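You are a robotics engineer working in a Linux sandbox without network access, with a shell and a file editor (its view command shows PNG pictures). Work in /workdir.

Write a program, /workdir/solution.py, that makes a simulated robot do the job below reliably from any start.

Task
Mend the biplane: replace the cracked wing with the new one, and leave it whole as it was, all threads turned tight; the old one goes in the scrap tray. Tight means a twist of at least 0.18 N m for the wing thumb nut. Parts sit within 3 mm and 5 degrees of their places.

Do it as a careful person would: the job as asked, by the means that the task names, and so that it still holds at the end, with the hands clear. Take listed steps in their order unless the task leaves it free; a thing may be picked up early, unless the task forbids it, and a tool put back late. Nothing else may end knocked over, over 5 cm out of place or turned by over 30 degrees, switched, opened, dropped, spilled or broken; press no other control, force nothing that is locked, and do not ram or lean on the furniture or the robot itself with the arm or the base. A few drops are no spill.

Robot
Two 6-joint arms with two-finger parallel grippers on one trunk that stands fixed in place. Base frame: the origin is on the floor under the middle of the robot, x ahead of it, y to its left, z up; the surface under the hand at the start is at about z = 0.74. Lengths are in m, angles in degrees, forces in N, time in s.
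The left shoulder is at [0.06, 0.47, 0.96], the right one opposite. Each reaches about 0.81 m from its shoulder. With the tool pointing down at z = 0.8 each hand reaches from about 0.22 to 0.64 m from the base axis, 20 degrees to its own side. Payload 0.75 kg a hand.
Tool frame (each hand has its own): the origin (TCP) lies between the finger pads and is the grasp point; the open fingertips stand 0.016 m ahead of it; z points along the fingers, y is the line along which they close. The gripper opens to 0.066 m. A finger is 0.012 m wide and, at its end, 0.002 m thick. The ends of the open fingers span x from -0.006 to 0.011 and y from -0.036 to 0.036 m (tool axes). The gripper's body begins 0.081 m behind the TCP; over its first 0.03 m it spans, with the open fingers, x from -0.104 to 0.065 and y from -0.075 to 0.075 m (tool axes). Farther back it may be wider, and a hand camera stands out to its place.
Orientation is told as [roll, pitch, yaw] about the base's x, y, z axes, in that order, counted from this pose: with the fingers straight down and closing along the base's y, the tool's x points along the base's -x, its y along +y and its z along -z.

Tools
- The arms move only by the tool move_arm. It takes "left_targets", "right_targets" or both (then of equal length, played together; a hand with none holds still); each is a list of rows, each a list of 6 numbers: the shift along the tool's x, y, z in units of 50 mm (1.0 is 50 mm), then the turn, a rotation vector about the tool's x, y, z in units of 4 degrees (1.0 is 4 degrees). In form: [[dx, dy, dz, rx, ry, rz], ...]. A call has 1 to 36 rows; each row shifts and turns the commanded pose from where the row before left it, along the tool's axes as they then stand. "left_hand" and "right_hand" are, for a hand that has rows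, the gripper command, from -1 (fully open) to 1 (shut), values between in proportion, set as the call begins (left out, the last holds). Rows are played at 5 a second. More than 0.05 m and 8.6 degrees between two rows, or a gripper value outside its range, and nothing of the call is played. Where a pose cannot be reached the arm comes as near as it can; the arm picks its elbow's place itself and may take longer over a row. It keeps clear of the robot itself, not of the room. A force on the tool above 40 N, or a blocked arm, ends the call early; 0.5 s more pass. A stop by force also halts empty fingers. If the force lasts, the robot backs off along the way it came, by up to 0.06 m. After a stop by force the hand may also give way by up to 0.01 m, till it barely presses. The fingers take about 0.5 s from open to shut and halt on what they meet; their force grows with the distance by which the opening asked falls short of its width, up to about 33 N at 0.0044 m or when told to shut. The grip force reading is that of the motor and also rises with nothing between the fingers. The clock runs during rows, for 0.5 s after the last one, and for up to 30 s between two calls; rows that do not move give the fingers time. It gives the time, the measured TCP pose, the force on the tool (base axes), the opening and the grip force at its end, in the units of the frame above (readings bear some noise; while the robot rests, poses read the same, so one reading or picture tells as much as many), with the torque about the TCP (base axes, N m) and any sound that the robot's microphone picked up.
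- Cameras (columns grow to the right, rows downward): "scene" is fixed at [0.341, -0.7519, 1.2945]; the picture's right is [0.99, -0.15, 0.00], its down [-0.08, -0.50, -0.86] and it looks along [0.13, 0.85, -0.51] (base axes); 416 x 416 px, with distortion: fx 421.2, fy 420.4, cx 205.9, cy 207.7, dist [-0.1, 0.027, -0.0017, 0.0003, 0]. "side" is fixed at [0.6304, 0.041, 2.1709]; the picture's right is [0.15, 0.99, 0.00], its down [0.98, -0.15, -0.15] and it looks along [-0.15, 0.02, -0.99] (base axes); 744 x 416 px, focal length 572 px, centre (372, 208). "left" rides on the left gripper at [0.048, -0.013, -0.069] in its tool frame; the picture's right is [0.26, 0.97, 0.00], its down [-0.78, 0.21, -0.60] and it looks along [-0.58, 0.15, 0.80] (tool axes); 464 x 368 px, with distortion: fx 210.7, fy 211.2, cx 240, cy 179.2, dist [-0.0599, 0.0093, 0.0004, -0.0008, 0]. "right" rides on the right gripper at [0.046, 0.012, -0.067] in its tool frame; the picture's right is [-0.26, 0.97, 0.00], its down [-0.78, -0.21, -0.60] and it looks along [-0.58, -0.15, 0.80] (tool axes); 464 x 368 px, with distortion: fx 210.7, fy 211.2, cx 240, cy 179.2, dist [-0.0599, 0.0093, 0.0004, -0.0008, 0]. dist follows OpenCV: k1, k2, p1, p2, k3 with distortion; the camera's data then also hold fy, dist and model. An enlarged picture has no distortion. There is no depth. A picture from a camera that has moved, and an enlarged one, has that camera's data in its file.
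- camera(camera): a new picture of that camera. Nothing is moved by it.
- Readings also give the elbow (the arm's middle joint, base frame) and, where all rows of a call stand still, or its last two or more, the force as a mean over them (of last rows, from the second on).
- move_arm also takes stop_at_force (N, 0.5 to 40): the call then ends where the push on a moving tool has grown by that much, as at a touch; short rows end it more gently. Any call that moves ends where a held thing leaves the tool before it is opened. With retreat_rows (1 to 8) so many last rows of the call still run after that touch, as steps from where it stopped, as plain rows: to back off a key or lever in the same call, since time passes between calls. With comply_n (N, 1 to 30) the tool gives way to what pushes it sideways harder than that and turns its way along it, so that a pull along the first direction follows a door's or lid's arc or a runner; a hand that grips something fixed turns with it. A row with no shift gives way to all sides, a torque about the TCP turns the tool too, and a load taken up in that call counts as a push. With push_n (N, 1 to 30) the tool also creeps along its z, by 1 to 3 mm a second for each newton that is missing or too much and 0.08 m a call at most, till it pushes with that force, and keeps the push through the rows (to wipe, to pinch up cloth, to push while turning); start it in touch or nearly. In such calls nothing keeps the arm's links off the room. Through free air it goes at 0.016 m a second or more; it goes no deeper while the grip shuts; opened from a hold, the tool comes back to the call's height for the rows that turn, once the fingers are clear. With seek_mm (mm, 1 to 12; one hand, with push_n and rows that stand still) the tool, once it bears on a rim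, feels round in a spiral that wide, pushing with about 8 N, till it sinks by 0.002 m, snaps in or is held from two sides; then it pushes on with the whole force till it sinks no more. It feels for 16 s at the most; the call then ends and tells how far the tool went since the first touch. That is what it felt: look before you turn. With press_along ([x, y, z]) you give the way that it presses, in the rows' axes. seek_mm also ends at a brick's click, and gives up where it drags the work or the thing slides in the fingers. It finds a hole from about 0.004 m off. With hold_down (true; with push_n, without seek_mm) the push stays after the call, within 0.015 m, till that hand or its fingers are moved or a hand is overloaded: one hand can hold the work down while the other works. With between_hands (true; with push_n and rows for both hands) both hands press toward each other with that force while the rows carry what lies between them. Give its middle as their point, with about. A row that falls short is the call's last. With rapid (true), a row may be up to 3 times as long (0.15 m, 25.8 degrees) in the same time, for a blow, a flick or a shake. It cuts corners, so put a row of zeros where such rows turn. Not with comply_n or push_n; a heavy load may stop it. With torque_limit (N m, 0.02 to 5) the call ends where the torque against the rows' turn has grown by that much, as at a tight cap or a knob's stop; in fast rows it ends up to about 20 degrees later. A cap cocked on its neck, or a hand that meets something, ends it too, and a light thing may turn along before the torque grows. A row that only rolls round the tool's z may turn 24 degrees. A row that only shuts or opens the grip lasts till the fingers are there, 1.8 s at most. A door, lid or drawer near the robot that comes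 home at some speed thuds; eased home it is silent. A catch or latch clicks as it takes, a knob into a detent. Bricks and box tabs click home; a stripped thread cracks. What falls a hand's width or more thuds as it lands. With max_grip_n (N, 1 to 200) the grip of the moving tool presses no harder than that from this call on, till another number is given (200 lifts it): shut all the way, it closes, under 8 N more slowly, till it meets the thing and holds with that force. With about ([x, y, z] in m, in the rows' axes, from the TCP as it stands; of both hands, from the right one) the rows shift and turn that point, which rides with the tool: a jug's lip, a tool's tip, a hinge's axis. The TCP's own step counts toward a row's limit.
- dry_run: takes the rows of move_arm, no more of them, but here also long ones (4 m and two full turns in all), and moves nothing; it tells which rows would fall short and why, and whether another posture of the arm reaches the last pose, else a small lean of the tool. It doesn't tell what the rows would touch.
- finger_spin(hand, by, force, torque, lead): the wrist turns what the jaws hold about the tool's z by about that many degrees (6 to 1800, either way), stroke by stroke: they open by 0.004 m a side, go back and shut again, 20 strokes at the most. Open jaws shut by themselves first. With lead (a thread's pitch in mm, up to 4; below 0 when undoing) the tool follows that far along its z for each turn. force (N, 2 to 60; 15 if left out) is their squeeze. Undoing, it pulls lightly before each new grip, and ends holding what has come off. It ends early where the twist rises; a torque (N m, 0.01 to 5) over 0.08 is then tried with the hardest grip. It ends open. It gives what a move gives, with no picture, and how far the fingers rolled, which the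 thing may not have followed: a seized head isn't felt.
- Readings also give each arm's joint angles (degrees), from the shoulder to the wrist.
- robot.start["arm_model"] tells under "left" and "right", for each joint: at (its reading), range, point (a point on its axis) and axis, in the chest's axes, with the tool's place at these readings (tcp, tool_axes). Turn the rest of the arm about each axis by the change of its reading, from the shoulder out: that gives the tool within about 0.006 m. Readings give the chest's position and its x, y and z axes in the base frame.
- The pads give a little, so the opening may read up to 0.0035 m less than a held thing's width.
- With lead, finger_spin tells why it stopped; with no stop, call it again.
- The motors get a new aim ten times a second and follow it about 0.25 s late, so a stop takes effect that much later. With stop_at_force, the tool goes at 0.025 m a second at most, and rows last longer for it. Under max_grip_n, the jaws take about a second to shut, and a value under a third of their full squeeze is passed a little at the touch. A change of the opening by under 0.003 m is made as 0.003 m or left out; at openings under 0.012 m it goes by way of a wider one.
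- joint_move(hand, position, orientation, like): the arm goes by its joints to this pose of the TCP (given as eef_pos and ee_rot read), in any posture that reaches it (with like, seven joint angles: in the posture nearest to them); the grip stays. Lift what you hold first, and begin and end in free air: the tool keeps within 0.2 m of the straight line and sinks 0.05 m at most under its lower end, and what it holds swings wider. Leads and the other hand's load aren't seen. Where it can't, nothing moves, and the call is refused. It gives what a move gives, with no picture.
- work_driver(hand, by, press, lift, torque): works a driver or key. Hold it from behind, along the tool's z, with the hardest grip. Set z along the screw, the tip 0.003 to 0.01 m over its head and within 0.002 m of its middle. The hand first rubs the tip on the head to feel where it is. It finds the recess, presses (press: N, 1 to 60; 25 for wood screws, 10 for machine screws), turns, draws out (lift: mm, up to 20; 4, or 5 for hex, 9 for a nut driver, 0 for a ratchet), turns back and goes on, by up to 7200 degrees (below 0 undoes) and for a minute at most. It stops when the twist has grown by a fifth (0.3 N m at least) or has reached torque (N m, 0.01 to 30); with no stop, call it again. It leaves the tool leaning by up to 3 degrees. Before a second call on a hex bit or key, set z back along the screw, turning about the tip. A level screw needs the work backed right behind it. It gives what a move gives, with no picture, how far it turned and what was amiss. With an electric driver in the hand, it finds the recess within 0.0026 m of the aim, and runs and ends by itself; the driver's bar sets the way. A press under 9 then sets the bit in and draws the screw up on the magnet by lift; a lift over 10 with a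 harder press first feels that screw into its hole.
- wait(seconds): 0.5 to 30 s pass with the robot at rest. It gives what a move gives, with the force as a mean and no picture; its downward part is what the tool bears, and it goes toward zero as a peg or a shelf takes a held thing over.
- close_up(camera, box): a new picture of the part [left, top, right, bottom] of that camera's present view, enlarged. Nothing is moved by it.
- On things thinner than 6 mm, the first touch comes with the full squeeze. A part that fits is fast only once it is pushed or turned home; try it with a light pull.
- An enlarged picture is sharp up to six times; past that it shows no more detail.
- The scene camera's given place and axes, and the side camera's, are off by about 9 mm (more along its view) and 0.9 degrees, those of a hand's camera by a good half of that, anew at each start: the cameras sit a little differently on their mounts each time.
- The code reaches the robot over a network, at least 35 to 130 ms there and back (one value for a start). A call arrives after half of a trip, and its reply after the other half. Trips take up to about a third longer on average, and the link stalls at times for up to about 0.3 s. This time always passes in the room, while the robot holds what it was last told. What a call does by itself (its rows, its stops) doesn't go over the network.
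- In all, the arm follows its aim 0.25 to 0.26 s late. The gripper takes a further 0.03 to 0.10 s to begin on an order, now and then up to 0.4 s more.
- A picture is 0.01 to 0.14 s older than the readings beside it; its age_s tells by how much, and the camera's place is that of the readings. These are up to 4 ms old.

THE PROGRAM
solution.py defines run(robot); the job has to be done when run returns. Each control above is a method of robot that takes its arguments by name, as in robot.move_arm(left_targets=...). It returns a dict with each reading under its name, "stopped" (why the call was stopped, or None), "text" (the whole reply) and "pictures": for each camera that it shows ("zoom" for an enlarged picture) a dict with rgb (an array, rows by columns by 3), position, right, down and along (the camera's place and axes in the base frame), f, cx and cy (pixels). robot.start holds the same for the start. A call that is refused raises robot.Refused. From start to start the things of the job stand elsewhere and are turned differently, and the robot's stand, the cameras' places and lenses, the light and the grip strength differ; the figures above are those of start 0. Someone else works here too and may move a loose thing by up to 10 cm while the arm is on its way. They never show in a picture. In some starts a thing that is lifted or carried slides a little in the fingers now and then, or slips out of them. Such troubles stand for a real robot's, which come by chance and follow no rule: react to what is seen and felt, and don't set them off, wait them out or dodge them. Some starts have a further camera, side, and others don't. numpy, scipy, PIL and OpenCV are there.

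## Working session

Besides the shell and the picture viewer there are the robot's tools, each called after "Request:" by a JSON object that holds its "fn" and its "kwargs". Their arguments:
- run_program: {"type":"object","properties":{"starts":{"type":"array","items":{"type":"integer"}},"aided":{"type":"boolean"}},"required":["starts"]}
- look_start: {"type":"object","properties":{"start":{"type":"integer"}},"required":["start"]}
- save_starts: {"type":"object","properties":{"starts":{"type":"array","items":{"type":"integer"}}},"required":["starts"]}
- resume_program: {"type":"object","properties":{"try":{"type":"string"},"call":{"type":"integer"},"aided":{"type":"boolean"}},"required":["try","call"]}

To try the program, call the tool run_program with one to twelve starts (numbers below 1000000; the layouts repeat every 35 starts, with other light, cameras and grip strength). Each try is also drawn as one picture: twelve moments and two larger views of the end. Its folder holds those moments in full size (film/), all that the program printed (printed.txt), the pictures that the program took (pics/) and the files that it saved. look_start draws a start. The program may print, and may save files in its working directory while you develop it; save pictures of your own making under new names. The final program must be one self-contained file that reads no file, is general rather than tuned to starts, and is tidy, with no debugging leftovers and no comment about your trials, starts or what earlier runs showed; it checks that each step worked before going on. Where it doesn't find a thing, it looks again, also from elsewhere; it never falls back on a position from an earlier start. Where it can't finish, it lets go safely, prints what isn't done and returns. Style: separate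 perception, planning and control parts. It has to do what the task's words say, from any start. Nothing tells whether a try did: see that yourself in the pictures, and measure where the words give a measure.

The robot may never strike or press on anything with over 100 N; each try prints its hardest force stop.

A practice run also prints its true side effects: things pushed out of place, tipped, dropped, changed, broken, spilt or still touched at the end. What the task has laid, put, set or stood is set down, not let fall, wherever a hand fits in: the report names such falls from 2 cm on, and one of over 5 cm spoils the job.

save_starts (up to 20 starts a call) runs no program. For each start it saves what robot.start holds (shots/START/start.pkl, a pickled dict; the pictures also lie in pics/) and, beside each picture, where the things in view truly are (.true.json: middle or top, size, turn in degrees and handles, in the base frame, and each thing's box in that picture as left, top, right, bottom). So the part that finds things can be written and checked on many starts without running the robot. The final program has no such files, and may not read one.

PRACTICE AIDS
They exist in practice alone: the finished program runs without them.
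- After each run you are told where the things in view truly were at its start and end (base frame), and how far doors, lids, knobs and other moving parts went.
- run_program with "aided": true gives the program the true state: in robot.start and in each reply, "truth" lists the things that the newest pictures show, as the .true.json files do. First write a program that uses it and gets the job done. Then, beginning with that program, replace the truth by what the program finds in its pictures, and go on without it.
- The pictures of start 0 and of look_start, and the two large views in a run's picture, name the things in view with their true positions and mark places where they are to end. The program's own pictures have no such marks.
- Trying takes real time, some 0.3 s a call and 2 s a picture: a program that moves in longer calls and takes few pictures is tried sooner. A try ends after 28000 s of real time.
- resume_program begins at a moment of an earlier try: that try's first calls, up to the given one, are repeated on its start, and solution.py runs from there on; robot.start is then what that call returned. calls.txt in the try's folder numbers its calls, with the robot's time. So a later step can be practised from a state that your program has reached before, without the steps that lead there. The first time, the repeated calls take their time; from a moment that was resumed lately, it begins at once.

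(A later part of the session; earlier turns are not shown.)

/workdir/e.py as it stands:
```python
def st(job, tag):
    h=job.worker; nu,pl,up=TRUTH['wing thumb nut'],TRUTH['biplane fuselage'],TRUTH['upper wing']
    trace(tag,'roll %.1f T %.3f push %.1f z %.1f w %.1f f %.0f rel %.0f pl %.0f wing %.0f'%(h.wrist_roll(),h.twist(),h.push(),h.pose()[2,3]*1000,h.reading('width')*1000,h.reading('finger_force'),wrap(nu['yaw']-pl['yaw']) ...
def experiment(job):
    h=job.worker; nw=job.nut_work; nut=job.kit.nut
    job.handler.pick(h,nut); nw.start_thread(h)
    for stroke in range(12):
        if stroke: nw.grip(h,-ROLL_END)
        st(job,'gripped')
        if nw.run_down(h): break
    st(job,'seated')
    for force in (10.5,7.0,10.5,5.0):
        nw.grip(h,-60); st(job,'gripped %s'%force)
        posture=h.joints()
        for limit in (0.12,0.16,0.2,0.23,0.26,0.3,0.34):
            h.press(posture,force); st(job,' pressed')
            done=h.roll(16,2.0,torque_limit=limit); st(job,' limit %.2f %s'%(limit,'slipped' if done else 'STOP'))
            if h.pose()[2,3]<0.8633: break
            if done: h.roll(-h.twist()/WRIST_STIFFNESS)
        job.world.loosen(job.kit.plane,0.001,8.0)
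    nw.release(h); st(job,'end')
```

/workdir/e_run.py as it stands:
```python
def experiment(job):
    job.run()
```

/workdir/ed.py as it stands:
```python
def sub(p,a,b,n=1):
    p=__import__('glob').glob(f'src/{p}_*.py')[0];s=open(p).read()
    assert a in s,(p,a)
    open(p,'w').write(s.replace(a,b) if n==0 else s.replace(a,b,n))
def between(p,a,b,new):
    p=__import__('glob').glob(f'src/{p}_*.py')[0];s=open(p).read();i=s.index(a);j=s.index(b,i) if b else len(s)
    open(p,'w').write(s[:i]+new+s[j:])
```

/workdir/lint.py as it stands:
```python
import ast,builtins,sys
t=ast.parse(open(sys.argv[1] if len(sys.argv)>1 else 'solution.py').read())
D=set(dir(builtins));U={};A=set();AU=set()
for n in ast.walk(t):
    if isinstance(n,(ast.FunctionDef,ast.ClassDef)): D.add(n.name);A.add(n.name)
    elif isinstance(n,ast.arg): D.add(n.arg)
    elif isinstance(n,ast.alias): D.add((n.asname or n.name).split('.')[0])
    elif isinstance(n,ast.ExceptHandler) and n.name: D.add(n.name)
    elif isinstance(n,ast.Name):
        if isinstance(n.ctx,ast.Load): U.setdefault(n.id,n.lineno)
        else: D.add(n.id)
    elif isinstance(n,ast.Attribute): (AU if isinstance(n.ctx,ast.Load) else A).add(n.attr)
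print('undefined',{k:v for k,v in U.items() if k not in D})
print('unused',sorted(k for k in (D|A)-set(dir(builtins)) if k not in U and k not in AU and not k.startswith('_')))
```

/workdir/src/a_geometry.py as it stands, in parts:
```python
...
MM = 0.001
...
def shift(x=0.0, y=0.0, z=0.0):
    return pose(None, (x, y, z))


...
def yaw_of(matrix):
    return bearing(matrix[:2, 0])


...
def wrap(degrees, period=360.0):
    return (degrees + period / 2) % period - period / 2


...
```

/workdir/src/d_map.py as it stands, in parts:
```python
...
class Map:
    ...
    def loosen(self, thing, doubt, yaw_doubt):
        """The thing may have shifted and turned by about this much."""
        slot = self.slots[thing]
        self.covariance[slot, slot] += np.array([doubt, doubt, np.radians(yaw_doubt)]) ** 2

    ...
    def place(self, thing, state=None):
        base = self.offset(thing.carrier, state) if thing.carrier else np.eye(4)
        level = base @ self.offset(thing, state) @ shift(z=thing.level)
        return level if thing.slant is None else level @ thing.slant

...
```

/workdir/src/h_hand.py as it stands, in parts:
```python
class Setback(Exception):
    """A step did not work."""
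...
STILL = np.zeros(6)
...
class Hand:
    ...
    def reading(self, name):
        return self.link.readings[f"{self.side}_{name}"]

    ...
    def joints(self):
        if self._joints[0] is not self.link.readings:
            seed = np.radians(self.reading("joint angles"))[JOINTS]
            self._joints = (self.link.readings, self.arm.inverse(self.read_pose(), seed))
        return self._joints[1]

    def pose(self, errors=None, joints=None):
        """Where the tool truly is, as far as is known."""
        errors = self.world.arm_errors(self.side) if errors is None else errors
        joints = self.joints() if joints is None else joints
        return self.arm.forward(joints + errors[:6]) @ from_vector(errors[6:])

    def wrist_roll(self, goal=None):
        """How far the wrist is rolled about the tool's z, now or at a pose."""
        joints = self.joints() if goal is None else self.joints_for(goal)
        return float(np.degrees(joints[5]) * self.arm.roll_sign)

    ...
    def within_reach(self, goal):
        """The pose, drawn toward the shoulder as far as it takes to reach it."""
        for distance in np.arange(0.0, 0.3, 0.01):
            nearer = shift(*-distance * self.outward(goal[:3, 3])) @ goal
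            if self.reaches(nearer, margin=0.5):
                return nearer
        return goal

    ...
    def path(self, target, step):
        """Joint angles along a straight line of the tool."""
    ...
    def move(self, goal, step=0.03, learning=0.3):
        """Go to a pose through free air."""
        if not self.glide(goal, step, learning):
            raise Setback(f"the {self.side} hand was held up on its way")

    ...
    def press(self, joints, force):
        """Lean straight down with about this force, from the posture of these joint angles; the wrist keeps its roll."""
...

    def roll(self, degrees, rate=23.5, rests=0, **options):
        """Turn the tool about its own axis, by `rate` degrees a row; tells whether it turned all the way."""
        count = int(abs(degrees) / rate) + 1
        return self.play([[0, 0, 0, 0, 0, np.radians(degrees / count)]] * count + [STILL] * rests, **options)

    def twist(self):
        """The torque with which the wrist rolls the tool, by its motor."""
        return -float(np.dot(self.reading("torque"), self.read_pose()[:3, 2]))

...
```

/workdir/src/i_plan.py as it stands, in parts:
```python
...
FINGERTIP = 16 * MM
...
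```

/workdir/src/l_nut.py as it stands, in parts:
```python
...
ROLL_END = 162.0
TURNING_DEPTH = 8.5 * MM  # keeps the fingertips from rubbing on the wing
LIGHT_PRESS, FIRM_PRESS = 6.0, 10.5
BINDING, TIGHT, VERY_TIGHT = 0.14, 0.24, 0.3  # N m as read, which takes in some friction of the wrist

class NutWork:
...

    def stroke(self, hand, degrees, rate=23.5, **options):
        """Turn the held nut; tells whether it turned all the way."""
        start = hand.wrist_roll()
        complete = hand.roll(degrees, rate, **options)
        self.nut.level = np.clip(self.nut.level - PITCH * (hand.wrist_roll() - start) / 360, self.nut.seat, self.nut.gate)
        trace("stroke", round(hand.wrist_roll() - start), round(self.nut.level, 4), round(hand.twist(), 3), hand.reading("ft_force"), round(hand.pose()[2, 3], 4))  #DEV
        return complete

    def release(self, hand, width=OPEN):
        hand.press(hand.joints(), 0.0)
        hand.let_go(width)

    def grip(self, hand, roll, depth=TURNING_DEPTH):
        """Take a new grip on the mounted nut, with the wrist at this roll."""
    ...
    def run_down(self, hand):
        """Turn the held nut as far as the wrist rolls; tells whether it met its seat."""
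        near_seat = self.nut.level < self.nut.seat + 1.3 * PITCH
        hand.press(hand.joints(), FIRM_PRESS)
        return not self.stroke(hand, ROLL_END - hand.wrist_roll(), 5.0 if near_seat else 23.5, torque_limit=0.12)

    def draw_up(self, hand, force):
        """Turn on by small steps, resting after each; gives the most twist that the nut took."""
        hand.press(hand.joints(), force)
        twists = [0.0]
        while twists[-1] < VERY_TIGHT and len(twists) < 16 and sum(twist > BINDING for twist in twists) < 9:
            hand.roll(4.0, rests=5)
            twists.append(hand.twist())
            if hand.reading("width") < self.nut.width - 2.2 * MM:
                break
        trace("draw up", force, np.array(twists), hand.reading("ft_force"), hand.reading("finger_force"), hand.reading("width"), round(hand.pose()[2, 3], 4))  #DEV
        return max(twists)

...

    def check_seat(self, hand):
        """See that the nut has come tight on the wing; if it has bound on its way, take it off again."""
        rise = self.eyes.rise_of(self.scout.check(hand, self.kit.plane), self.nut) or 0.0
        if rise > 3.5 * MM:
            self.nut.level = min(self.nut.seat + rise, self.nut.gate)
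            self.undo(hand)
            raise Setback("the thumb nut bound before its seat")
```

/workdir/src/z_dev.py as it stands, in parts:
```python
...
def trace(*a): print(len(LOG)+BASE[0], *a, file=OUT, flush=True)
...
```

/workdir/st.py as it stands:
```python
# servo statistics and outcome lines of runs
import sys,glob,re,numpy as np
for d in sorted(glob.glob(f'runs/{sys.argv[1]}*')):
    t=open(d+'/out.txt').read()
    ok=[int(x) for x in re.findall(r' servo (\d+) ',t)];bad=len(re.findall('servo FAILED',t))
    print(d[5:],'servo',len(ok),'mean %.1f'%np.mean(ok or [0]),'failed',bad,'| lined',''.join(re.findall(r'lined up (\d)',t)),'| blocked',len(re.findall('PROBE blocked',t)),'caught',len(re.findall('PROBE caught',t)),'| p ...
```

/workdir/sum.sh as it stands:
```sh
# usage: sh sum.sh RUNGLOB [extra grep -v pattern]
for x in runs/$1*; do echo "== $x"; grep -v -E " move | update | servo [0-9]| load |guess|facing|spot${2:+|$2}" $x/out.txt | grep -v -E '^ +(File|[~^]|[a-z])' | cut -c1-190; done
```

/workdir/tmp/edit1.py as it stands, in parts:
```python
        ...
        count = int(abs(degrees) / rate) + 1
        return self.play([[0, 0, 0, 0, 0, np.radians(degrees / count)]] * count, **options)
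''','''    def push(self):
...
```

```bash
cd /workdir; cat > tmp/edit4.py <<'EOF'
import sys; sys.path.insert(0,'.')
from ed import *
sub('l','TURNING_DEPTH = 8.5 * MM','TURNING_DEPTH = 8 * MM')
sub('l','LIGHT_PRESS, FIRM_PRESS = 6.0, 10.5','LIGHT_PRESS, DRAWING_PRESS, FIRM_PRESS = 6.0, 8.5, 10.5')
sub('l','BINDING, TIGHT, VERY_TIGHT = 0.14, 0.24, 0.3','BINDING, JUST_TIGHT, TIGHT, VERY_TIGHT = 0.14, 0.22, 0.245, 0.33')
between('l','    def draw_up(self','    def check_seat','''    def rubs(self, hand):
        """Whether the fingertips have slid down to the wing, where their friction would pass for the nut's."""
        return hand.pose()[2, 3] - FINGERTIP < self.kit.upper_wing.seat + MM

    def draw_up(self, hand, force):
        """Turn on by small steps; gives the most twist that the nut took over three steps in a row."""
        hand.press(hand.joints(), force)
        twists, most = [], 0.0
        while most < VERY_TIGHT and len(twists) < 24 and sum(twist > BINDING for twist in twists) < 12:
            hand.roll(3.0)
            if self.rubs(hand) or hand.reading("width") < self.nut.width - 2.5 * MM:
                break
            twists.append(hand.twist())
            most = max(most, sum(twists[-3:]) / 3)
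        trace("draw up", force, round(most, 3), np.array(twists), hand.reading("ft_force"), hand.reading("finger_force"), hand.reading("width"), round(hand.pose()[2, 3], 4))  #DEV
        return most

    def tighten(self, hand):
        """Run the nut down, and draw it up till it takes the full twist also with a new grip."""
        plane, force, draws, heading = self.kit.plane, DRAWING_PRESS, [], None
        for stroke in range(16):
            if stroke or not hand.load:
                self.grip(hand, -ROLL_END)
            if draws and abs(wrap(yaw_of(self.world.place(plane)) - heading)) > 4.0:
                force += 3.0
            if not draws and not self.run_down(hand):
                continue
            if hand.wrist_roll() > ROLL_END - 75:
                self.grip(hand, 0.0)
            heading = yaw_of(self.world.place(plane))
            most = self.draw_up(hand, force)
            self.world.loosen(plane, 0.001, 8.0)
            if most > BINDING:
                draws.append(most)
            if len(draws) > 1 and max(draws) >= (TIGHT if len(draws) < 4 else JUST_TIGHT):
                self.release(hand)
                self.nut.level = self.nut.seat
                hand.move(hand.within_reach(shift(z=0.04) @ hand.pose()))
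                return
            if len(draws) == 5:
                break
        raise Setback("the thumb nut does not come tight")

''')
sub('h','rate=23.5, rests=0, **options','rate=23.5, **options')
sub('h',' * count + [STILL] * rests, **options',' * count, **options')
EOF
python3 tmp/edit4.py; cp e_run.py e.py; : > blob.txt; sh build.sh; python3 lint.py; sh sum.sh 032_start57 'stroke|lined|rise of|no sight' | sed -n '/===== 4/,/===== 5/p' | cut -c1-200;  sh sum.sh 032_start59 'lined|rise of|no sight' | sed -n '/===== 7/,$p' | cut -c1-200 | head -50; sed -i 's/draw up \\S+ \\\[(.\*?)\\\]/XX/' st.py; tail -1 st.py | cut -c1-50
```

```text
undefined {}
unused ['persistent_id', 'persistent_load', 'sys', 'time', 'truth', 'tt']
149 ===== 4 take off the cabin t 267.2
158 CUT stopped in row 6 (left hand): the held thing left the tool; the commanded pose is now the measured one
158 SETBACK the cabin slipped out of the fingers [399.97  89.28 882.14]
164 enter cabin [399.88  90.89 838.72] 0.5 askew False on stud True
164 FOUND cabin [399.66  91.12 840.  ] 153 0 truth [[0.401, 0.089, 0.822], 153.0, 0, [0.804, 0.84]]
181 ===== 5 put the cracked wing in the scrap tray t 313.1
249 ===== 7 put on the cabin t 411.8
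280 PROBE hover cabin off [-0.1  1.4] z [0.865, 0.901] yaw 0.0 tilt 0 plane [0.386, 0.013, 0.799] 173.0 0
282 dip cabin 1.6 off [-0.07 -0.22] pivot 0.9 [0.3, 1.8, 2.2]
284 dip cabin 3.0 off [ 0.55 -0.46] pivot 0.8 [-1.8, 1.9, 2.2]
286 dip cabin 3.4 off [ 0.46 -0.33] pivot 0.7 [-1.2, 0.8, 2.1]
288 seat cabin -0.0 [6.5, -9.3, 1.4]
292 PROBE released cabin off [0.1 0.4] z [0.804, 0.84] yaw -1.0 tilt 0 plane [0.386, 0.013, 0.799] 173.0 0
292 ===== 8 put on the upper wing t 461.2
314 PROBE hover upper wing off [-0.1  1.4] z [0.822, 0.87] yaw 0.0 tilt 0 plane [0.386, 0.013, 0.799] 173.0 0
316 dip upper wing 5.2 off [0.42 0.02] pivot 0.6 [-1.5, 3.8, 2.6]
318 seat upper wing 0.2 [5.6, -6.4, 4.5]
322 PROBE released upper wing off [0.1 0.4] z [0.798, 0.846] yaw 0.0 tilt 0 plane [0.386, 0.013, 0.799] 173.0 0
322 ===== 9 put on and tighten the thumb nut t 495.6
352 servo FAILED 12 2 [-1.56 -0.01 -1.78] [-0.03 -0.01  0.27]
359 PROBE hover thumb nut off [-0.2  2.3] z [0.863, 0.877] yaw 0.0 tilt 1 plane [0.386, 0.013, 0.799] 173.0 0
361 dip thumb nut 2.1 off [ 0.57 -0.46] pivot 0.9 [-2.4, 4.0, 1.3]
363 dip thumb nut 2.1 off [ 0.6  -0.57] pivot 0.7 [-2.3, 4.0, 0.6]
364 PROBE blocked thumb nut off [1.  0.5] z [0.854, 0.867] yaw 0.0 tilt 1 plane [0.386, 0.013, 0.799] 173.0 0
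378 servo FAILED 12 1 [-0.72  0.26 -2.83] [ 0.   -0.06  0.06]
387 PROBE hover thumb nut off [-0.1  1.4] z [0.864, 0.878] yaw -1.0 tilt 1 plane [0.386, 0.013, 0.799] 173.0 0
389 dip thumb nut 1.9 off [ 0.77 -1.16] pivot 0.7 [-6.1, 6.1, 1.4]
391 dip thumb nut 4.2 off [ 0.61 -1.19] pivot 0.9 [4.8, -6.0, 3.5]
393 stroke 85 0.8648 0.041 [-4.5, 6.3, 4.3] 0.8681
407 stroke 323 0.8639 0.05 [3.2, -4.0, 10.7] 0.8643
418 stroke 323 0.863 0.083 [4.7, -5.1, 8.1] 0.8627
422 SETBACK the biplane is not where it was last seen [392.26  44.77 798.  ]
425 FOUND biplane [391.23   2.28 798.  ] -179 0 truth [[0.39, -0.029, 0.799], 179.0, 0, [0.74, 0.857]]
433 stroke 321 0.8621 0.032 [7.9, -9.6, 13.6] 0.8629
437 SETBACK the biplane is not where it was last seen [391.89   3.35 798.  ]
440 FOUND biplane [395.97 -22.83 798.  ] -158 0 truth [[0.408, -0.053, 0.799], -160.0, 0, [0.74, 0.857]]
444 SETBACK the left hand does not reach [ 0.4  -0.02  0.86] [0. 0. 0.]
451 SETBACK the left hand does not reach [ 0.4  -0.02  0.86] [0. 0. 0.]
456 SETBACK the left hand does not reach [ 0.4  -0.03  0.86] [0. 0. 0.]
461 SETBACK the left hand does not reach [ 0.4  -0.03  0.86] [0. 0. 0.]
    print(d[5:],'servo',len(ok),'mean %.1f'%np.mea
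```

```bash
cd /workdir; cat > st.py <<'EOF'
# servo statistics and outcome lines of runs
import sys,glob,re,numpy as np
for d in sorted(glob.glob(f'runs/{sys.argv[1]}*')):
    t=open(d+'/out.txt').read()
    ok=[int(x) for x in re.findall(r' servo (\d+) ',t)];bad=len(re.findall('servo FAILED',t))
    print(d[5:],'servo',len(ok),'mean %.1f'%np.mean(ok or [0]),'failed',bad,'| lined',''.join(re.findall(r'lined up (\d)',t)),'| blocked',len(re.findall('PROBE blocked',t)),'caught',len(re.findall('PROBE caught',t)),'| press',len(re.findall('PRESS',t)),'| rises',[round(float(x),1) for x in re.findall(r'rise of .* (\S+)\n',t)],'| tray',re.findall(r'in tray (.*)',t),'| draw',[(float(a),float(b),len(c.split())) for a,b,c in re.findall(r'draw up (\S+) (\S+) \[(.*?)\]',t)],'| slides',[(n,round(float(z),1)) for n,z in re.findall(r'load (\D+) \d+ \S+ \[\s*\S+\s+\S+\s+(\S+)',t) if abs(float(z))>2.5])
EOF
```

```text
(no output)
```

Request:
{"fn": "run_program", "kwargs": {"starts": [56,59,61,62,63,64,66,67], "aided": true}}

```text
start 56: the program ran to its end; ended at 1079 s after 711 calls; force stops 0; side effects: none; picture: runs/034_start56/film.png
truly, at the start (base frame, m): biplane fuselage middle [0.398, 0.103, 0.799], turned 176.0 degrees; new wing middle [0.49, 0.396, 0.757], turned -56.0 degrees; red cabin block middle [0.4, 0.136, 0.822], turned 176.0 degrees; upper wing middle [0.4, 0.136, 0.822], turned 176.0 degrees; wing thumb nut middle [0.4, 0.136, 0.852], turned 176.0 degrees; cracked wing middle [0.4, 0.136, 0.801], turned 176.0 degrees; scrap tray top [0.55, -0.2, 0.744], turned -90.0 degrees; scrap tray middle [0.55, -0.2, 0.751], turned -90.0 degrees; wing rest middle [0.49, 0.396, 0.747], turned -56.0 degrees; leaflet middle [0.709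, 0.218, 0.873], turned -85.0 degrees
truly, at the end (base frame, m): biplane fuselage middle [0.4, 0.101, 0.799], turned 177.0 degrees; new wing middle [0.403, 0.135, 0.801], turned 176.0 degrees; red cabin block middle [0.403, 0.135, 0.822], turned 175.0 degrees; upper wing middle [0.403, 0.135, 0.822], turned 176.0 degrees; wing thumb nut middle [0.402, 0.134, 0.852], turned 177.0 degrees; cracked wing middle [0.551, -0.197, 0.747], turned -90.0 degrees; scrap tray top [0.55, -0.2, 0.744], turned -90.0 degrees; wing rest middle [0.491, 0.397, 0.747], turned -56.0 degrees
Setback: the thumb nut bound before its seat.

start 59: the program ran to its end; ended at 708 s after 476 calls; force stops 0; side effects: none; picture: runs/034_start59/film.png
truly, at the start (base frame, m): biplane fuselage middle [0.398, -0.008, 0.799], turned 172.0 degrees; new wing middle [0.407, 0.283, 0.757], turned -78.0 degrees; red cabin block middle [0.402, 0.025, 0.822], turned 172.0 degrees; upper wing middle [0.402, 0.025, 0.822], turned 172.0 degrees; wing thumb nut middle [0.402, 0.025, 0.852], turned 172.0 degrees; cracked wing middle [0.402, 0.025, 0.801], turned 172.0 degrees; scrap tray top [0.5, -0.3, 0.744], turned -90.0 degrees; scrap tray middle [0.5, -0.3, 0.751], turned -90.0 degrees; wing rest middle [0.407, 0.283, 0.747], turned -78.0 degrees; leaflet middle [0.706, -0.038, 0.873], turned -84.0 degrees
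truly, at the end (base frame, m): biplane fuselage middle [0.382, 0.014, 0.799], turned 170.0 degrees; new wing middle [0.388, 0.047, 0.801], turned 170.0 degrees; red cabin block middle [0.388, 0.047, 0.822], turned 170.0 degrees; upper wing middle [0.388, 0.048, 0.822], turned 170.0 degrees; wing thumb nut middle [0.388, 0.047, 0.852], turned 50.0 degrees; cracked wing middle [0.503, -0.297, 0.747], turned 91.0 degrees; scrap tray top [0.502, -0.3, 0.744], turned -90.0 degrees; wing rest middle [0.408, 0.283, 0.747], turned -78.0 degrees; scrap tray middle [0.502, -0.3, 0.751], turned -90.0 degrees

start 61: the program ran to its end; ended at 787 s after 561 calls; force stops 0; side effects: none; picture: runs/034_start61/film.png
truly, at the start (base frame, m): biplane fuselage middle [0.373, 0.017, 0.799], turned 143.0 degrees; new wing middle [0.51, 0.256, 0.757], turned -67.0 degrees; red cabin block middle [0.393, 0.044, 0.822], turned 143.0 degrees; upper wing middle [0.393, 0.044, 0.822], turned 143.0 degrees; wing thumb nut middle [0.393, 0.044, 0.852], turned 143.0 degrees; cracked wing middle [0.393, 0.044, 0.801], turned 143.0 degrees; scrap tray top [0.5, -0.25, 0.744], turned -90.0 degrees; scrap tray middle [0.5, -0.25, 0.751], turned -90.0 degrees; leaflet middle [0.709, 0.039, 0.873], turned -97.0 degrees; wing rest middle [0.51, 0.256, 0.747], turned -67.0 degrees
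truly, at the end (base frame, m): biplane fuselage middle [0.352, 0.032, 0.799], turned 134.0 degrees; new wing middle [0.377, 0.055, 0.801], turned 133.0 degrees; red cabin block middle [0.377, 0.055, 0.822], turned 134.0 degrees; upper wing middle [0.377, 0.055, 0.822], turned 133.0 degrees; wing thumb nut middle [0.376, 0.055, 0.852], turned 93.0 degrees; cracked wing middle [0.501, -0.249, 0.747], turned -90.0 degrees; scrap tray top [0.5, -0.25, 0.744], turned -90.0 degrees; scrap tray middle [0.5, -0.25, 0.751], turned -90.0 degrees; wing rest middle [0.51, 0.256, 0.747], turned -67.0 degrees
Setback: the cabin is not where it was last seen.
Setback: the cabin may not sit on its seat.
Setback: the upper wing may not sit on its seat.

start 62: the program ran to its end; ended at 402 s after 204 calls; force stops 0; side effects: none; picture: runs/034_start62/film.png
truly, at the start (base frame, m): biplane fuselage middle [0.442, -0.02, 0.799], turned -154.0 degrees; new wing middle [0.337, 0.234, 0.757], turned -126.0 degrees; red cabin block middle [0.427, 0.01, 0.822], turned -154.0 degrees; upper wing middle [0.427, 0.01, 0.822], turned -154.0 degrees; wing thumb nut middle [0.427, 0.01, 0.852], turned -154.0 degrees; cracked wing middle [0.427, 0.01, 0.801], turned -154.0 degrees; scrap tray top [0.45, -0.3, 0.744], turned -90.0 degrees; wing rest middle [0.337, 0.234, 0.747], turned -126.0 degrees; scrap tray middle [0.45, -0.3, 0.751], turned -90.0 degrees
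truly, at the end (base frame, m): biplane fuselage middle [0.415, 0.022, 0.799], turned -151.0 degrees; new wing middle [0.337, 0.234, 0.757], turned -126.0 degrees; red cabin block middle [0.398, 0.051, 0.822], turned -152.0 degrees; upper wing middle [0.358, -0.046, 0.81], turned -148.0 degrees; wing thumb nut middle [0.513, 0.432, 0.746], turned -166.0 degrees; cracked wing middle [0.399, 0.051, 0.801], turned -151.0 degrees; scrap tray top [0.45, -0.3, 0.744], turned -90.0 degrees; scrap tray middle [0.45, -0.3, 0.751], turned -90.0 degrees; wing rest middle [0.337, 0.234, 0.747], turned -126.0 degrees
Setback: the fingers did not close on the thumb nut.
Setback: the upper wing slipped out of the fingers.
Setback: the upper wing is not where it was last seen.
Setback: the upper wing is not where it was last seen.
Setback: the upper wing is not where it was last seen.
Setback: the upper wing is not where it was last seen.
Setback: the upper wing is not where it was last seen.
Not done: take off the upper wing; take off the cabin; put the cracked wing in the scrap tray; put on the new wing; put on the cabin; put on the upper wing; put on and tighten the thumb nut; put the plane back in its place.

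start 63: the program ran to its end; ended at 796 s after 537 calls; force stops 0; side effects: none; picture: runs/034_start63/film.png
truly, at the start (base frame, m): biplane fuselage middle [0.394, -0.006, 0.799], turned -151.0 degrees; new wing middle [0.307, 0.31, 0.757], turned -97.0 degrees; red cabin block middle [0.378, 0.024, 0.822], turned -151.0 degrees; upper wing middle [0.378, 0.024, 0.822], turned -151.0 degrees; wing thumb nut middle [0.378, 0.024, 0.852], turned -151.0 degrees; cracked wing middle [0.378, 0.024, 0.801], turned -151.0 degrees; scrap tray top [0.4, -0.3, 0.744], turned -90.0 degrees; scrap tray middle [0.4, -0.3, 0.751], turned -90.0 degrees; leaflet middle [0.643, 0.026, 0.873], turned -86.0 degrees
truly, at the end (base frame, m): biplane fuselage middle [0.399, -0.009, 0.799], turned -152.0 degrees; new wing middle [0.383, 0.021, 0.801], turned -155.0 degrees; red cabin block middle [0.383, 0.021, 0.822], turned -153.0 degrees; upper wing middle [0.383, 0.021, 0.822], turned -155.0 degrees; wing thumb nut middle [0.383, 0.021, 0.852], turned -121.0 degrees; cracked wing middle [0.4, -0.299, 0.747], turned 90.0 degrees; scrap tray top [0.403, -0.3, 0.744], turned -90.0 degrees; wing rest middle [0.308, 0.31, 0.747], turned -97.0 degrees; scrap tray middle [0.403, -0.3, 0.751], turned -90.0 degrees
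Setback: the new wing slipped out of the fingers.
Setback: the upper wing may not sit on its seat.

start 64: the program ran to its end; ended at 755 s after 494 calls; force stops 0; side effects: none; picture: runs/034_start64/film.png
truly, at the start (base frame, m): biplane fuselage middle [0.462, 0.071, 0.799], turned -144.0 degrees; new wing middle [0.48, 0.346, 0.757], turned -94.0 degrees; red cabin block middle [0.442, 0.098, 0.822], turned -144.0 degrees; upper wing middle [0.442, 0.098, 0.822], turned -144.0 degrees; wing thumb nut middle [0.442, 0.098, 0.852], turned -144.0 degrees; cracked wing middle [0.442, 0.098, 0.801], turned -144.0 degrees; scrap tray top [0.55, -0.25, 0.744], turned -90.0 degrees; scrap tray middle [0.55, -0.25, 0.751], turned -90.0 degrees
truly, at the end (base frame, m): biplane fuselage middle [0.458, 0.074, 0.799], turned -149.0 degrees; new wing middle [0.442, 0.103, 0.801], turned 32.0 degrees; red cabin block middle [0.442, 0.103, 0.822], turned -149.0 degrees; upper wing middle [0.441, 0.103, 0.822], turned -148.0 degrees; wing thumb nut middle [0.441, 0.103, 0.852], turned -31.0 degrees; cracked wing middle [0.553, -0.247, 0.747], turned 90.0 degrees; scrap tray top [0.55, -0.25, 0.744], turned -90.0 degrees; wing rest middle [0.479, 0.347, 0.747], turned -95.0 degrees
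Setback: the new wing may not sit on its seat.
Setback: the cabin is not where it was last seen.

start 66: the program ran to its end; ended at 634 s after 407 calls; force stops 0; side effects: none; picture: runs/034_start66/film.png
truly, at the start (base frame, m): biplane fuselage middle [0.376, 0.175, 0.799], turned -178.0 degrees; new wing middle [0.523, 0.346, 0.757], turned -101.0 degrees; red cabin block middle [0.375, 0.209, 0.822], turned -178.0 degrees; upper wing middle [0.375, 0.209, 0.822], turned -178.0 degrees; wing thumb nut middle [0.375, 0.209, 0.852], turned -178.0 degrees; cracked wing middle [0.375, 0.209, 0.801], turned -178.0 degrees; scrap tray top [0.5, -0.2, 0.744], turned -90.0 degrees; scrap tray middle [0.5, -0.2, 0.751], turned -90.0 degrees; wing rest middle [0.523, 0.346, 0.747], turned -101.0 degrees
truly, at the end (base frame, m): biplane fuselage middle [0.363, 0.181, 0.799], turned 175.0 degrees; new wing middle [0.366, 0.215, 0.801], turned -6.0 degrees; red cabin block middle [0.366, 0.214, 0.822], turned 174.0 degrees; upper wing middle [0.366, 0.214, 0.822], turned 174.0 degrees; wing thumb nut middle [0.366, 0.215, 0.852], turned -94.0 degrees; cracked wing middle [0.501, -0.196, 0.747], turned -90.0 degrees; scrap tray top [0.5, -0.2, 0.744], turned -90.0 degrees; wing rest middle [0.524, 0.346, 0.747], turned -100.0 degrees

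start 67: the program ran to its end; ended at 744 s after 452 calls; force stops 0; side effects: none; picture: runs/034_start67/film.png
truly, at the start (base frame, m): biplane fuselage middle [0.455, 0.036, 0.799], turned -178.0 degrees; new wing middle [0.434, 0.258, 0.757], turned -115.0 degrees; red cabin block middle [0.454, 0.069, 0.822], turned -178.0 degrees; upper wing middle [0.454, 0.069, 0.822], turned -178.0 degrees; wing thumb nut middle [0.454, 0.069, 0.852], turned -178.0 degrees; cracked wing middle [0.454, 0.069, 0.801], turned -178.0 degrees; scrap tray top [0.45, -0.3, 0.744], turned -90.0 degrees; wing rest middle [0.434, 0.258, 0.747], turned -115.0 degrees; scrap tray middle [0.45, -0.3, 0.751], turned -90.0 degrees; leaflet middle [0.707, -0.067, 0.873], turned -86.0 degrees
truly, at the end (base frame, m): biplane fuselage middle [0.437, 0.062, 0.799], turned -179.0 degrees; new wing middle [0.436, 0.095, 0.801], turned 1.0 degrees; red cabin block middle [0.436, 0.096, 0.822], turned -179.0 degrees; upper wing middle [0.436, 0.095, 0.822], turned -179.0 degrees; wing thumb nut middle [0.436, 0.096, 0.852], turned -60.0 degrees; cracked wing middle [0.457, -0.299, 0.747], turned 90.0 degrees; scrap tray top [0.457, -0.299, 0.744], turned -89.0 degrees; scrap tray middle [0.457, -0.299, 0.751], turned -89.0 degrees; wing rest middle [0.435, 0.257, 0.747], turned -115.0 degrees
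```

```bash
cd /workdir; python3 st.py 034; grep -h -E "draw up|rise of thumb|SETBACK" runs/034_start56/out.txt | cut -c1-230; sh sum.sh 034_start62 'stroke' | sed -n '/===== 2/,$p' | cut -c1-200 | head -60
```

```text
034_start56 servo 49 mean 1.4 failed 3 | lined 111411 | blocked 0 caught 1 | press 0 | rises [-1.0, 0.4, 0.3, 0.3, 3.6, 10.0, 0.0, 12.1, 11.2, 1.2, -1.6] | tray ['[102.88  23.95] True'] | draw [(8.5, 0.329, 12), (8.5, 0.309, 13), (8.5, 0.324, 12), (8.5, 0.309, 12)] | slides [('upper wing', 3.4), ('upper wing', 4.0)]
034_start59 servo 32 mean 1.9 failed 0 | lined 11111111 | blocked 4 caught 0 | press 0 | rises [-0.7, 0.3, 0.5, 0.1, -1.1] | tray ['[103.4  25.3] True'] | draw [(8.5, 0.341, 9), (8.5, 0.339, 3)] | slides []
034_start61 servo 28 mean 3.1 failed 4 | lined 11111111 | blocked 3 caught 2 | press 0 | rises [-0.1, -0.2, -0.1, -0.3] | tray ['[100.34  24.33] True'] | draw [(8.5, 0.315, 12), (8.5, 0.332, 4)] | slides [('new wing', 3.2), ('cabin', 3.9), ('upper wing', 4.2), ('upper wing', 4.1), ('upper wing', 3.2), ('upper wing', 4.6)]
034_start62 servo 8 mean 1.9 failed 3 | lined  | blocked 0 caught 0 | press 0 | rises [1.2] | tray [] | draw [] | slides []
034_start63 servo 32 mean 2.0 failed 2 | lined 11111111111 | blocked 7 caught 1 | press 2 | rises [-0.5, -0.2, 13.9] | tray ['[100.21  25.44] True'] | draw [(8.5, 0.345, 9), (8.5, 0.325, 12)] | slides []
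034_start64 servo 28 mean 2.4 failed 1 | lined 11111 | blocked 0 caught 1 | press 0 | rises [0.1, 0.2, 0.3, 0.0, -1.8] | tray ['[102.46  26.38] True'] | draw [(8.5, 0.347, 11), (8.5, 0.342, 5)] | slides [('thumb nut', -11.2)]
034_start66 servo 27 mean 1.1 failed 0 | lined 1111 | blocked 0 caught 0 | press 1 | rises [-0.9, 0.3, 0.7, 0.3, -3.0] | tray ['[103.5  24.4] True'] | draw [(8.5, 0.27, 12), (8.5, 0.34, 10)] | slides [('cabin', -5.3)]
034_start67 servo 27 mean 1.9 failed 2 | lined 1112 | blocked 0 caught 0 | press 0 | rises [-0.8, 0.2, -0.0, -0.1, -0.4] | tray ['[100.49  24.21] True'] | draw [(8.5, 0.338, 10), (8.5, 0.34, 5)] | slides []
424 draw up 8.5 0.329 [0.16 0.22 0.26 0.25 0.32 0.32 0.32 0.35 0.32 0.27 0.33 0.36] [-2.0, 1.8, 8.2] 33.0 0.0267 0.8647
444 draw up 8.5 0.309 [0.25 0.23 0.28 0.29 0.31 0.32 0.28 0.2  0.23 0.26 0.27 0.09 0.18] [2.4, -4.3, 11.3] 33.2 0.0258 0.866
448 rise of thumb nut 32 3.573424935127023
559 SETBACK the thumb nut bound before its seat [0. 0. 0.]
669 draw up 8.5 0.324 [0.23 0.19 0.2  0.27 0.27 0.29 0.32 0.29 0.28 0.26 0.3  0.41] [-0.4, 0.4, 8.9] 33.3 0.0269 0.8656
689 draw up 8.5 0.309 [0.3  0.33 0.2  0.21 0.27 0.22 0.34 0.27 0.25 0.28 0.28 0.37] [1.4, -0.3, 7.0] 33.2 0.0267 0.8652
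693 rise of thumb nut 34 -1.6285996723102159
48 ===== 2 take off the thumb nut t 110.7
60 servo FAILED 6 1 [-2.6   0.68 -9.02] [ 0.22  0.17 -0.01]
62 SETBACK the fingers did not close on the thumb nut [0. 0. 0.]
74 servo FAILED 6 0 [0.98 1.25 1.63] [-0.13 -0.22  0.07]
140 rise of upper wing 183 1.2472117215485135
149 ===== 3 take off the upper wing t 264.7
161 servo FAILED 6 2 [-0.84  0.69 -1.57] [0.19 0.15 0.12]
163 CUT stopped in row 13 (left hand): the held thing left the tool; the commanded pose is now the measured one
163 SETBACK the upper wing slipped out of the fingers [399.88  47.81 927.03]
168 no sight biplane 78 0.43
170 no sight biplane 94 0.52
170 enter upper wing [339.65 241.67 742.97] 16.8 askew True on stud False
170 FOUND upper wing [339.65 241.67 742.97] -122 17 truth [[0.358, -0.046, 0.81], -148.0, 154, [0.74, 0.88]]
173 SETBACK the upper wing is not where it was last seen [339.65 241.67 742.97]
176 enter upper wing [347.53 238.16 734.18] 19.6 askew True on stud False
176 FOUND upper wing [347.53 238.16 734.18] -130 20 truth [[0.358, -0.046, 0.81], -148.0, 154, [0.74, 0.88]]
179 no sight upper wing 3 0.0
179 SETBACK the upper wing is not where it was last seen [347.53 238.16 734.18]
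184 enter upper wing [330.81 222.84 761.93] 0.2 askew True on stud False
184 FOUND upper wing [330.81 222.84 761.93] -126 0 truth [[0.358, -0.046, 0.81], -148.0, 154, [0.74, 0.88]]
187 no sight upper wing 81 0.08
187 SETBACK the upper wing is not where it was last seen [330.81 222.84 761.93]
190 no sight biplane 33 0.5
192 enter upper wing [330.51 223.14 762.79] 0.3 askew True on stud False
192 FOUND upper wing [330.51 223.14 762.79] -126 0 truth [[0.358, -0.046, 0.81], -148.0, 154, [0.74, 0.88]]
195 no sight upper wing 80 0.08
195 SETBACK the upper wing is not where it was last seen [330.51 223.14 762.79]
198 no sight biplane 21 0.16
198 enter upper wing [345.28 240.   735.19] 17.9 askew True on stud False
198 FOUND upper wing [345.28 240.   735.19] -128 18 truth [[0.358, -0.046, 0.81], -148.0, 154, [0.74, 0.88]]
201 SETBACK the upper wing is not where it was last seen [345.28 240.   735.19]
```

View /workdir/runs/034_start62/film.png

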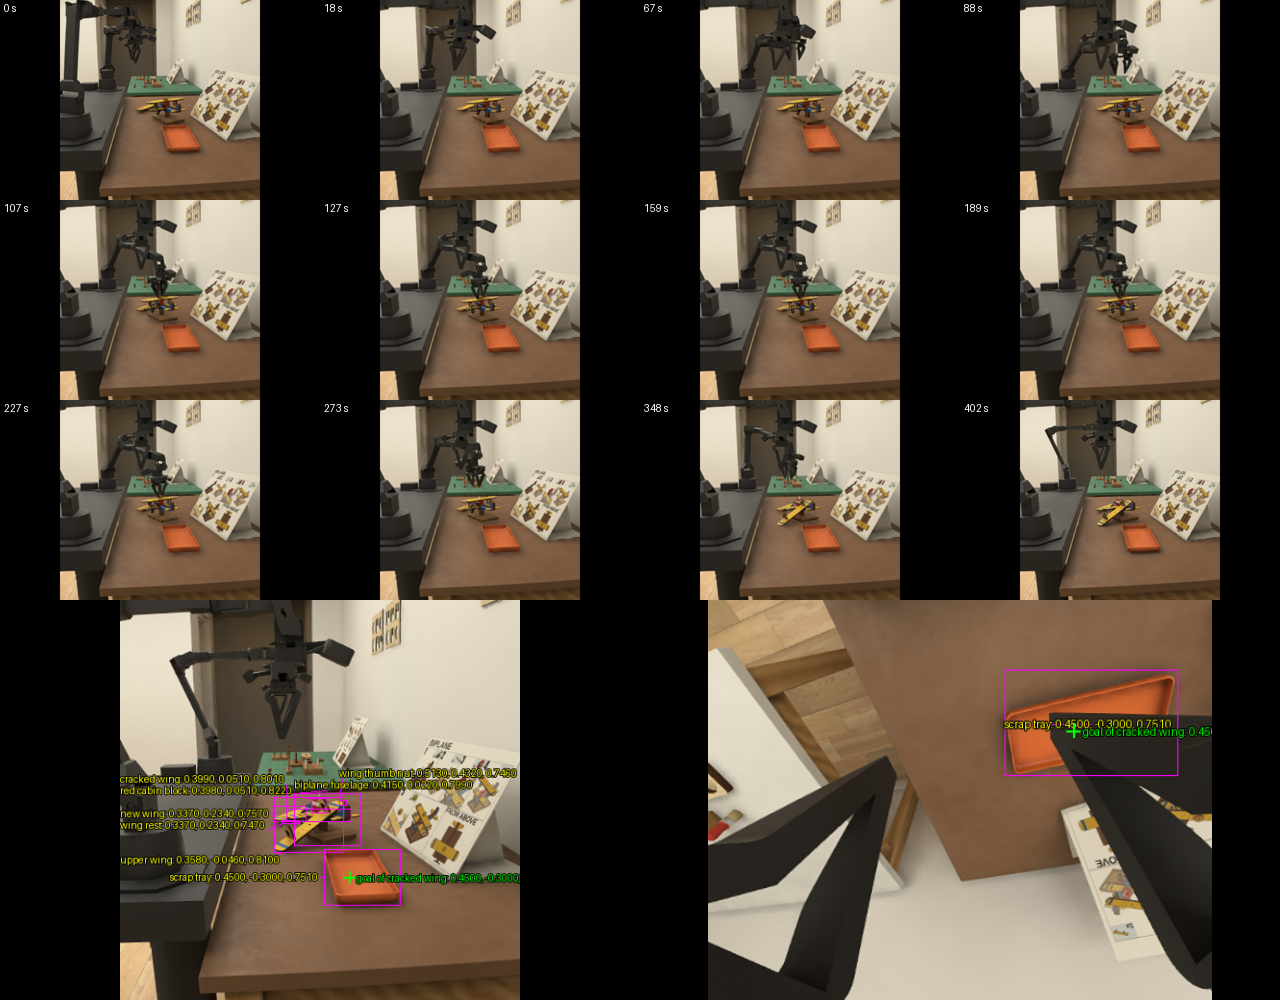

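```bash
cd /workdir; sh sum.sh 034_start63 'stroke|no sight|lined' | sed -n '/===== 6/,/===== 9/p' | cut -c1-170; sh sum.sh 034_start61 'stroke|no sight|lined' | sed -n '/===== 7/,/===== 9/p' | cut -c1-170
```

```text
205 ===== 6 put on the new wing t 373.8
230 PROBE hover new wing off [0.1 1.7] z [0.862, 0.869] yaw 0.0 tilt 1 plane [0.395, -0.008, 0.799] -148.0 0
232 dip new wing 2.9 off [-0.2  -0.29] pivot 0.4 [-6.8, 9.7, 0.3]
234 dip new wing 3.3 off [-0.29 -0.23] pivot 0.5 [-4.5, 8.0, 0.7]
235 SETBACK the new wing slipped out of the fingers [377.54  17.87 813.85]
241 enter new wing [374.83  17.01 803.42] 1.2 askew False on stud True
241 FOUND new wing [374.56  17.54 804.  ] 28 0 truth [[0.382, 0.018, 0.801], -152.0, 0, [0.798, 0.804]]
241 ===== 7 put on the cabin t 423.9
266 PROBE hover cabin off [-0.1  1.4] z [0.862, 0.898] yaw 0.0 tilt 0 plane [0.399, -0.012, 0.799] -150.0 0
268 dip cabin 2.3 off [ 0.06 -0.41] pivot 0.5 [0.9, -1.9, 3.4]
270 dip cabin 4.9 off [ 0.13 -0.4 ] pivot 0.6 [2.9, -3.6, 3.1]
272 seat cabin -0.1 [6.5, -10.3, 2.6]
275 rise of cabin 89 -0.16909296047540323
276 PROBE released cabin off [ 0.2 -0. ] z [0.804, 0.84] yaw 0.0 tilt 0 plane [0.399, -0.012, 0.799] -150.0 0
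276 ===== 8 put on the upper wing t 467.2
297 PROBE hover upper wing off [-0.1  1.4] z [0.82, 0.869] yaw -1.0 tilt 1 plane [0.399, -0.012, 0.799] -150.0 0
299 dip upper wing 1.6 off [-0.86 -0.  ] pivot 0.5 [0.1, -0.4, 1.7]
301 dip upper wing 2.6 off [-0.91 -0.63] pivot 0.6 [-6.4, 8.8, -0.7]
303 dip upper wing 2.6 off [-0.73 -0.69] pivot 0.6 [0.6, 0.4, 1.4]
304 PROBE blocked upper wing off [-0.8 -1.7] z [0.811, 0.86] yaw -2.0 tilt 0 plane [0.399, -0.012, 0.799] -150.0 0
310 PROBE hover upper wing off [-0.1  1.4] z [0.82, 0.869] yaw -2.0 tilt 0 plane [0.399, -0.012, 0.799] -150.0 0
312 dip upper wing 2.1 off [-0.36 -0.83] pivot 0.7 [-7.5, 12.8, -0.5]
314 dip upper wing 2.9 off [-0.28 -0.94] pivot 0.7 [-5.3, 7.2, -0.6]
316 dip upper wing 2.8 off [-0.38 -0.9 ] pivot 0.7 [-0.4, 1.3, -0.1]
317 PROBE blocked upper wing off [-0.8 -1.7] z [0.811, 0.86] yaw -2.0 tilt 1 plane [0.399, -0.012, 0.799] -150.0 0
328 PROBE hover upper wing off [0.7 0.9] z [0.821, 0.87] yaw -2.0 tilt 1 plane [0.399, -0.012, 0.799] -150.0 0
330 dip upper wing 3.2 off [ 0.43 -0.67] pivot 0.9 [-5.8, 10.6, 0.2]
332 seat upper wing 7.0 [4.3, -7.8, 6.5]
334 seat upper wing 7.1 [-1.2, 1.7, 4.8]
335 PROBE caught upper wing off [-0.6  0.5] z [0.798, 0.859] yaw -1.0 tilt 3 plane [0.399, -0.012, 0.799] -150.0 0
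348 PROBE hover upper wing off [-0.6  0.5] z [0.807, 0.856] yaw -2.0 tilt 1 plane [0.399, -0.013, 0.799] -150.0 0
350 dip upper wing -0.4 off [0.26 0.3 ] pivot 5.3 [-2.6, 2.8, 1.6]
352 dip upper wing 0.7 off [0.1  0.51] pivot 5.3 [-2.1, 3.0, 2.0]
354 dip upper wing 1.0 off [-0.26  0.48] pivot 5.3 [-2.0, 1.9, 2.6]
355 PROBE blocked upper wing off [-0.6  0.5] z [0.801, 0.852] yaw -2.0 tilt 1 plane [0.399, -0.013, 0.799] -150.0 0
362 PROBE hover upper wing off [0.7 0.9] z [0.808, 0.859] yaw -1.0 tilt 1 plane [0.4, -0.013, 0.799] -150.0 0
364 dip upper wing -1.0 off [-0.01  0.58] pivot 5.3 [0.7, -0.8, 2.6]
366 dip upper wing 1.6 off [ 0.06 -0.2 ] pivot 5.3 [-5.6, 7.8, -0.5]
368 dip upper wing 2.0 off [-0.02  0.6 ] pivot 5.3 [1.9, -3.8, 0.7]
369 PROBE blocked upper wing off [ 0.2 -0. ] z [0.8, 0.851] yaw -2.0 tilt 1 plane [0.4, -0.013, 0.799] -150.0 0
377 PROBE hover upper wing off [-0.1  1.4] z [0.807, 0.857] yaw -2.0 tilt 1 plane [0.4, -0.013, 0.799] -150.0 0
379 dip upper wing -1.9 off [-0.78  0.76] pivot 5.2 [0.2, -0.9, 2.9]
381 dip upper wing -1.0 off [-1.08  0.7 ] pivot 6.1 [-2.1, 3.0, 3.9]
383 dip upper wing 0.3 off [-0.37 -0.11] pivot 6.2 [-6.0, 7.9, -0.1]
384 PROBE blocked upper wing off [-0.6  0.5] z [0.8, 0.854] yaw -2.0 tilt 2 plane [0.4, -0.013, 0.799] -150.0 0
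389 PROBE hover upper wing off [-0.1  1.4] z [0.808, 0.857] yaw 0.0 tilt 1 plane [0.4, -0.013, 0.799] -150.0 0
391 dip upper wing -0.8 off [-0.88  0.04] pivot 6.1 [1.6, -0.9, 4.7]
393 dip upper wing -0.9 off [-0.85  0.  ] pivot 6.9 [-6.6, 8.7, 1.4]
394 PROBE blocked upper wing off [-1.5  1. ] z [0.802, 0.855] yaw 0.0 tilt 1 plane [0.4, -0.013, 0.799] -150.0 0
399 PROBE hover upper wing off [-0.1  1.4] z [0.807, 0.856] yaw -3.0 tilt 1 plane [0.4, -0.013, 0.799] -150.0 0
401 dip upper wing -1.4 off [ 0.03 -0.49] pivot 6.9 [-1.1, 1.3, 1.3]
403 dip upper wing 0.3 off [ 0.1  -0.77] pivot 6.9 [-6.7, 8.5, 0.2]
405 dip upper wing 0.5 off [-0.01 -0.36] pivot 6.9 [-0.6, 0.3, 2.4]
406 PROBE blocked upper wing off [-0.6  0.5] z [0.802, 0.852] yaw -3.0 tilt 1 plane [0.4, -0.013, 0.799] -150.0 0
409 PROBE unseated upper wing off [-0.6  0.5] z [0.798, 0.846] yaw -3.0 tilt 0 plane [0.4, -0.013, 0.799] -150.0 0
409 SETBACK the upper wing may not sit on its seat [374.87  15.48 846.  ]
413 enter upper wing [374.87  15.17 846.49] 0.5 askew False on stud True
413 FOUND upper wing [374.94  15.24 846.  ] -153 0 truth [[0.384, 0.016, 0.822], -153.0, 0, [0.798, 0.846]]
413 ===== 9 put on and tighten the thumb nut t 597.0
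240 ===== 7 put on the cabin t 397.9
246 SETBACK the cabin is not where it was last seen [542.21 384.14 776.  ]
249 enter cabin [619.41 345.78 773.14] 1.4 askew False on stud False
249 FOUND cabin [621.04 345.52 776.  ] -133 0 truth [[0.616, 0.345, 0.758], -132.0, 0, [0.74, 0.776]]
261 servo FAILED 6 0 [ 3.61 -0.3   5.71] [-0.1  -0.25 -0.16]
281 PROBE hover cabin off [-0.5  0.2] z [0.86, 0.896] yaw 0.0 tilt 0 plane [0.369, 0.021, 0.799] 142.0 0
283 dip cabin 0.6 off [-0.54  0.02] pivot 0.9 [-5.4, 7.4, 2.3]
285 dip cabin 4.8 off [-0.3   0.12] pivot 1.0 [3.3, -4.6, 1.7]
287 seat cabin 3.8 [-2.2, 3.0, 3.6]
289 seat cabin 3.5 [-0.3, -0.3, 6.3]
290 PROBE caught cabin off [-0.5  0.2] z [0.807, 0.844] yaw 0.0 tilt 0 plane [0.369, 0.021, 0.799] 142.0 0
293 PROBE unseated cabin off [-0.5  0.2] z [0.804, 0.84] yaw 0.0 tilt 0 plane [0.369, 0.021, 0.799] 142.0 0
293 SETBACK the cabin may not sit on its seat [390.77  47.32 840.  ]
297 enter cabin [392.02  47.03 842.23] 0.6 askew False on stud True
297 FOUND cabin [392.31  46.77 840.  ] 143 0 truth [[0.39, 0.047, 0.822], 142.0, 0, [0.804, 0.84]]
297 ===== 8 put on the upper wing t 465.0
309 servo FAILED 6 0 [-2.84  1.23 -0.31] [ 0.72  1.07 -0.52]
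332 PROBE hover upper wing off [ 0.1 -0.6] z [0.818, 0.876] yaw 0.0 tilt 3 plane [0.369, 0.021, 0.799] 142.0 0
334 dip upper wing 1.6 off [-0.25  0.42] pivot 3.7 [-3.4, 3.2, 2.3]
336 dip upper wing 1.6 off [-0.59  0.75] pivot 4.5 [3.1, -3.1, 5.6]
337 PROBE blocked upper wing off [ 0.1 -0.6] z [0.806, 0.87] yaw 0.0 tilt 4 plane [0.369, 0.021, 0.799] 142.0 0
347 PROBE hover upper wing off [-1.3 -0.4] z [0.819, 0.87] yaw 0.0 tilt 1 plane [0.369, 0.021, 0.799] 142.0 0
349 dip upper wing 4.3 off [0.97 0.52] pivot 5.5 [-2.2, 4.5, 2.5]
351 seat upper wing 6.0 [-8.0, 10.7, -1.5]
353 seat upper wing 6.6 [-7.6, 7.9, 1.8]
354 PROBE caught upper wing off [0.9 0. ] z [0.795, 0.865] yaw 0.0 tilt 6 plane [0.37, 0.021, 0.799] 142.0 1
368 servo FAILED 12 3 [-0.45  0.18 -0.03] [-0.03 -0.03  0.31]
370 PROBE hover upper wing off [-1.9  0.4] z [0.807, 0.86] yaw 0.0 tilt 1 plane [0.37, 0.021, 0.799] 142.0 1
372 dip upper wing -0.0 off [-0.57  0.71] pivot 17.0 [-2.8, 4.3, 2.6]
374 dip upper wing 0.0 off [-0.75  0.88] pivot 17.7 [1.1, -0.8, 4.6]
375 PROBE blocked upper wing off [-0.5  0.2] z [0.804, 0.854] yaw 0.0 tilt 0 plane [0.37, 0.021, 0.799] 142.0 1
378 PROBE unseated upper wing off [ 0.1 -0.6] z [0.798, 0.846] yaw 0.0 tilt 0 plane [0.369, 0.021, 0.799] 142.0 0
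378 SETBACK the upper wing may not sit on its seat [391.63  46.87 846.  ]
382 enter upper wing [390.33  49.7  850.86] 0.5 askew True on stud True
382 FOUND upper wing [390.33  49.7  850.86] 142 1 truth [[0.39, 0.048, 0.822], 142.0, 0, [0.798, 0.846]]
384 enter upper wing [391.05  47.94 846.24] 0.1 askew False on stud True
406 PROBE hover upper wing off [-0.7 -1.2] z [0.819, 0.868] yaw 0.0 tilt 0 plane [0.369, 0.021, 0.799] 142.0 0
408 dip upper wing 0.6 off [-1.88  0.54] pivot 5.6 [-8.3, 10.4, 1.0]
409 PROBE blocked upper wing off [ 0.1 -0.6] z [0.804, 0.874] yaw 0.0 tilt 6 plane [0.369, 0.021, 0.799] 142.0 0
418 PROBE hover upper wing off [-1.3 -0.4] z [0.82, 0.869] yaw 0.0 tilt 0 plane [0.369, 0.021, 0.799] 142.0 0
420 dip upper wing 3.7 off [0.9  0.16] pivot 12.8 [-6.2, 7.5, -0.1]
422 seat upper wing 1.6 [1.5, -3.4, -0.2]
424 seat upper wing 0.0 [4.5, -6.1, 2.3]
427 rise of upper wing 142 -0.0535229964399031
428 PROBE released upper wing off [ 0.1 -0.6] z [0.798, 0.846] yaw 0.0 tilt 0 plane [0.369, 0.021, 0.799] 142.0 0
428 ===== 9 put on and tighten the thumb nut t 595.0
```

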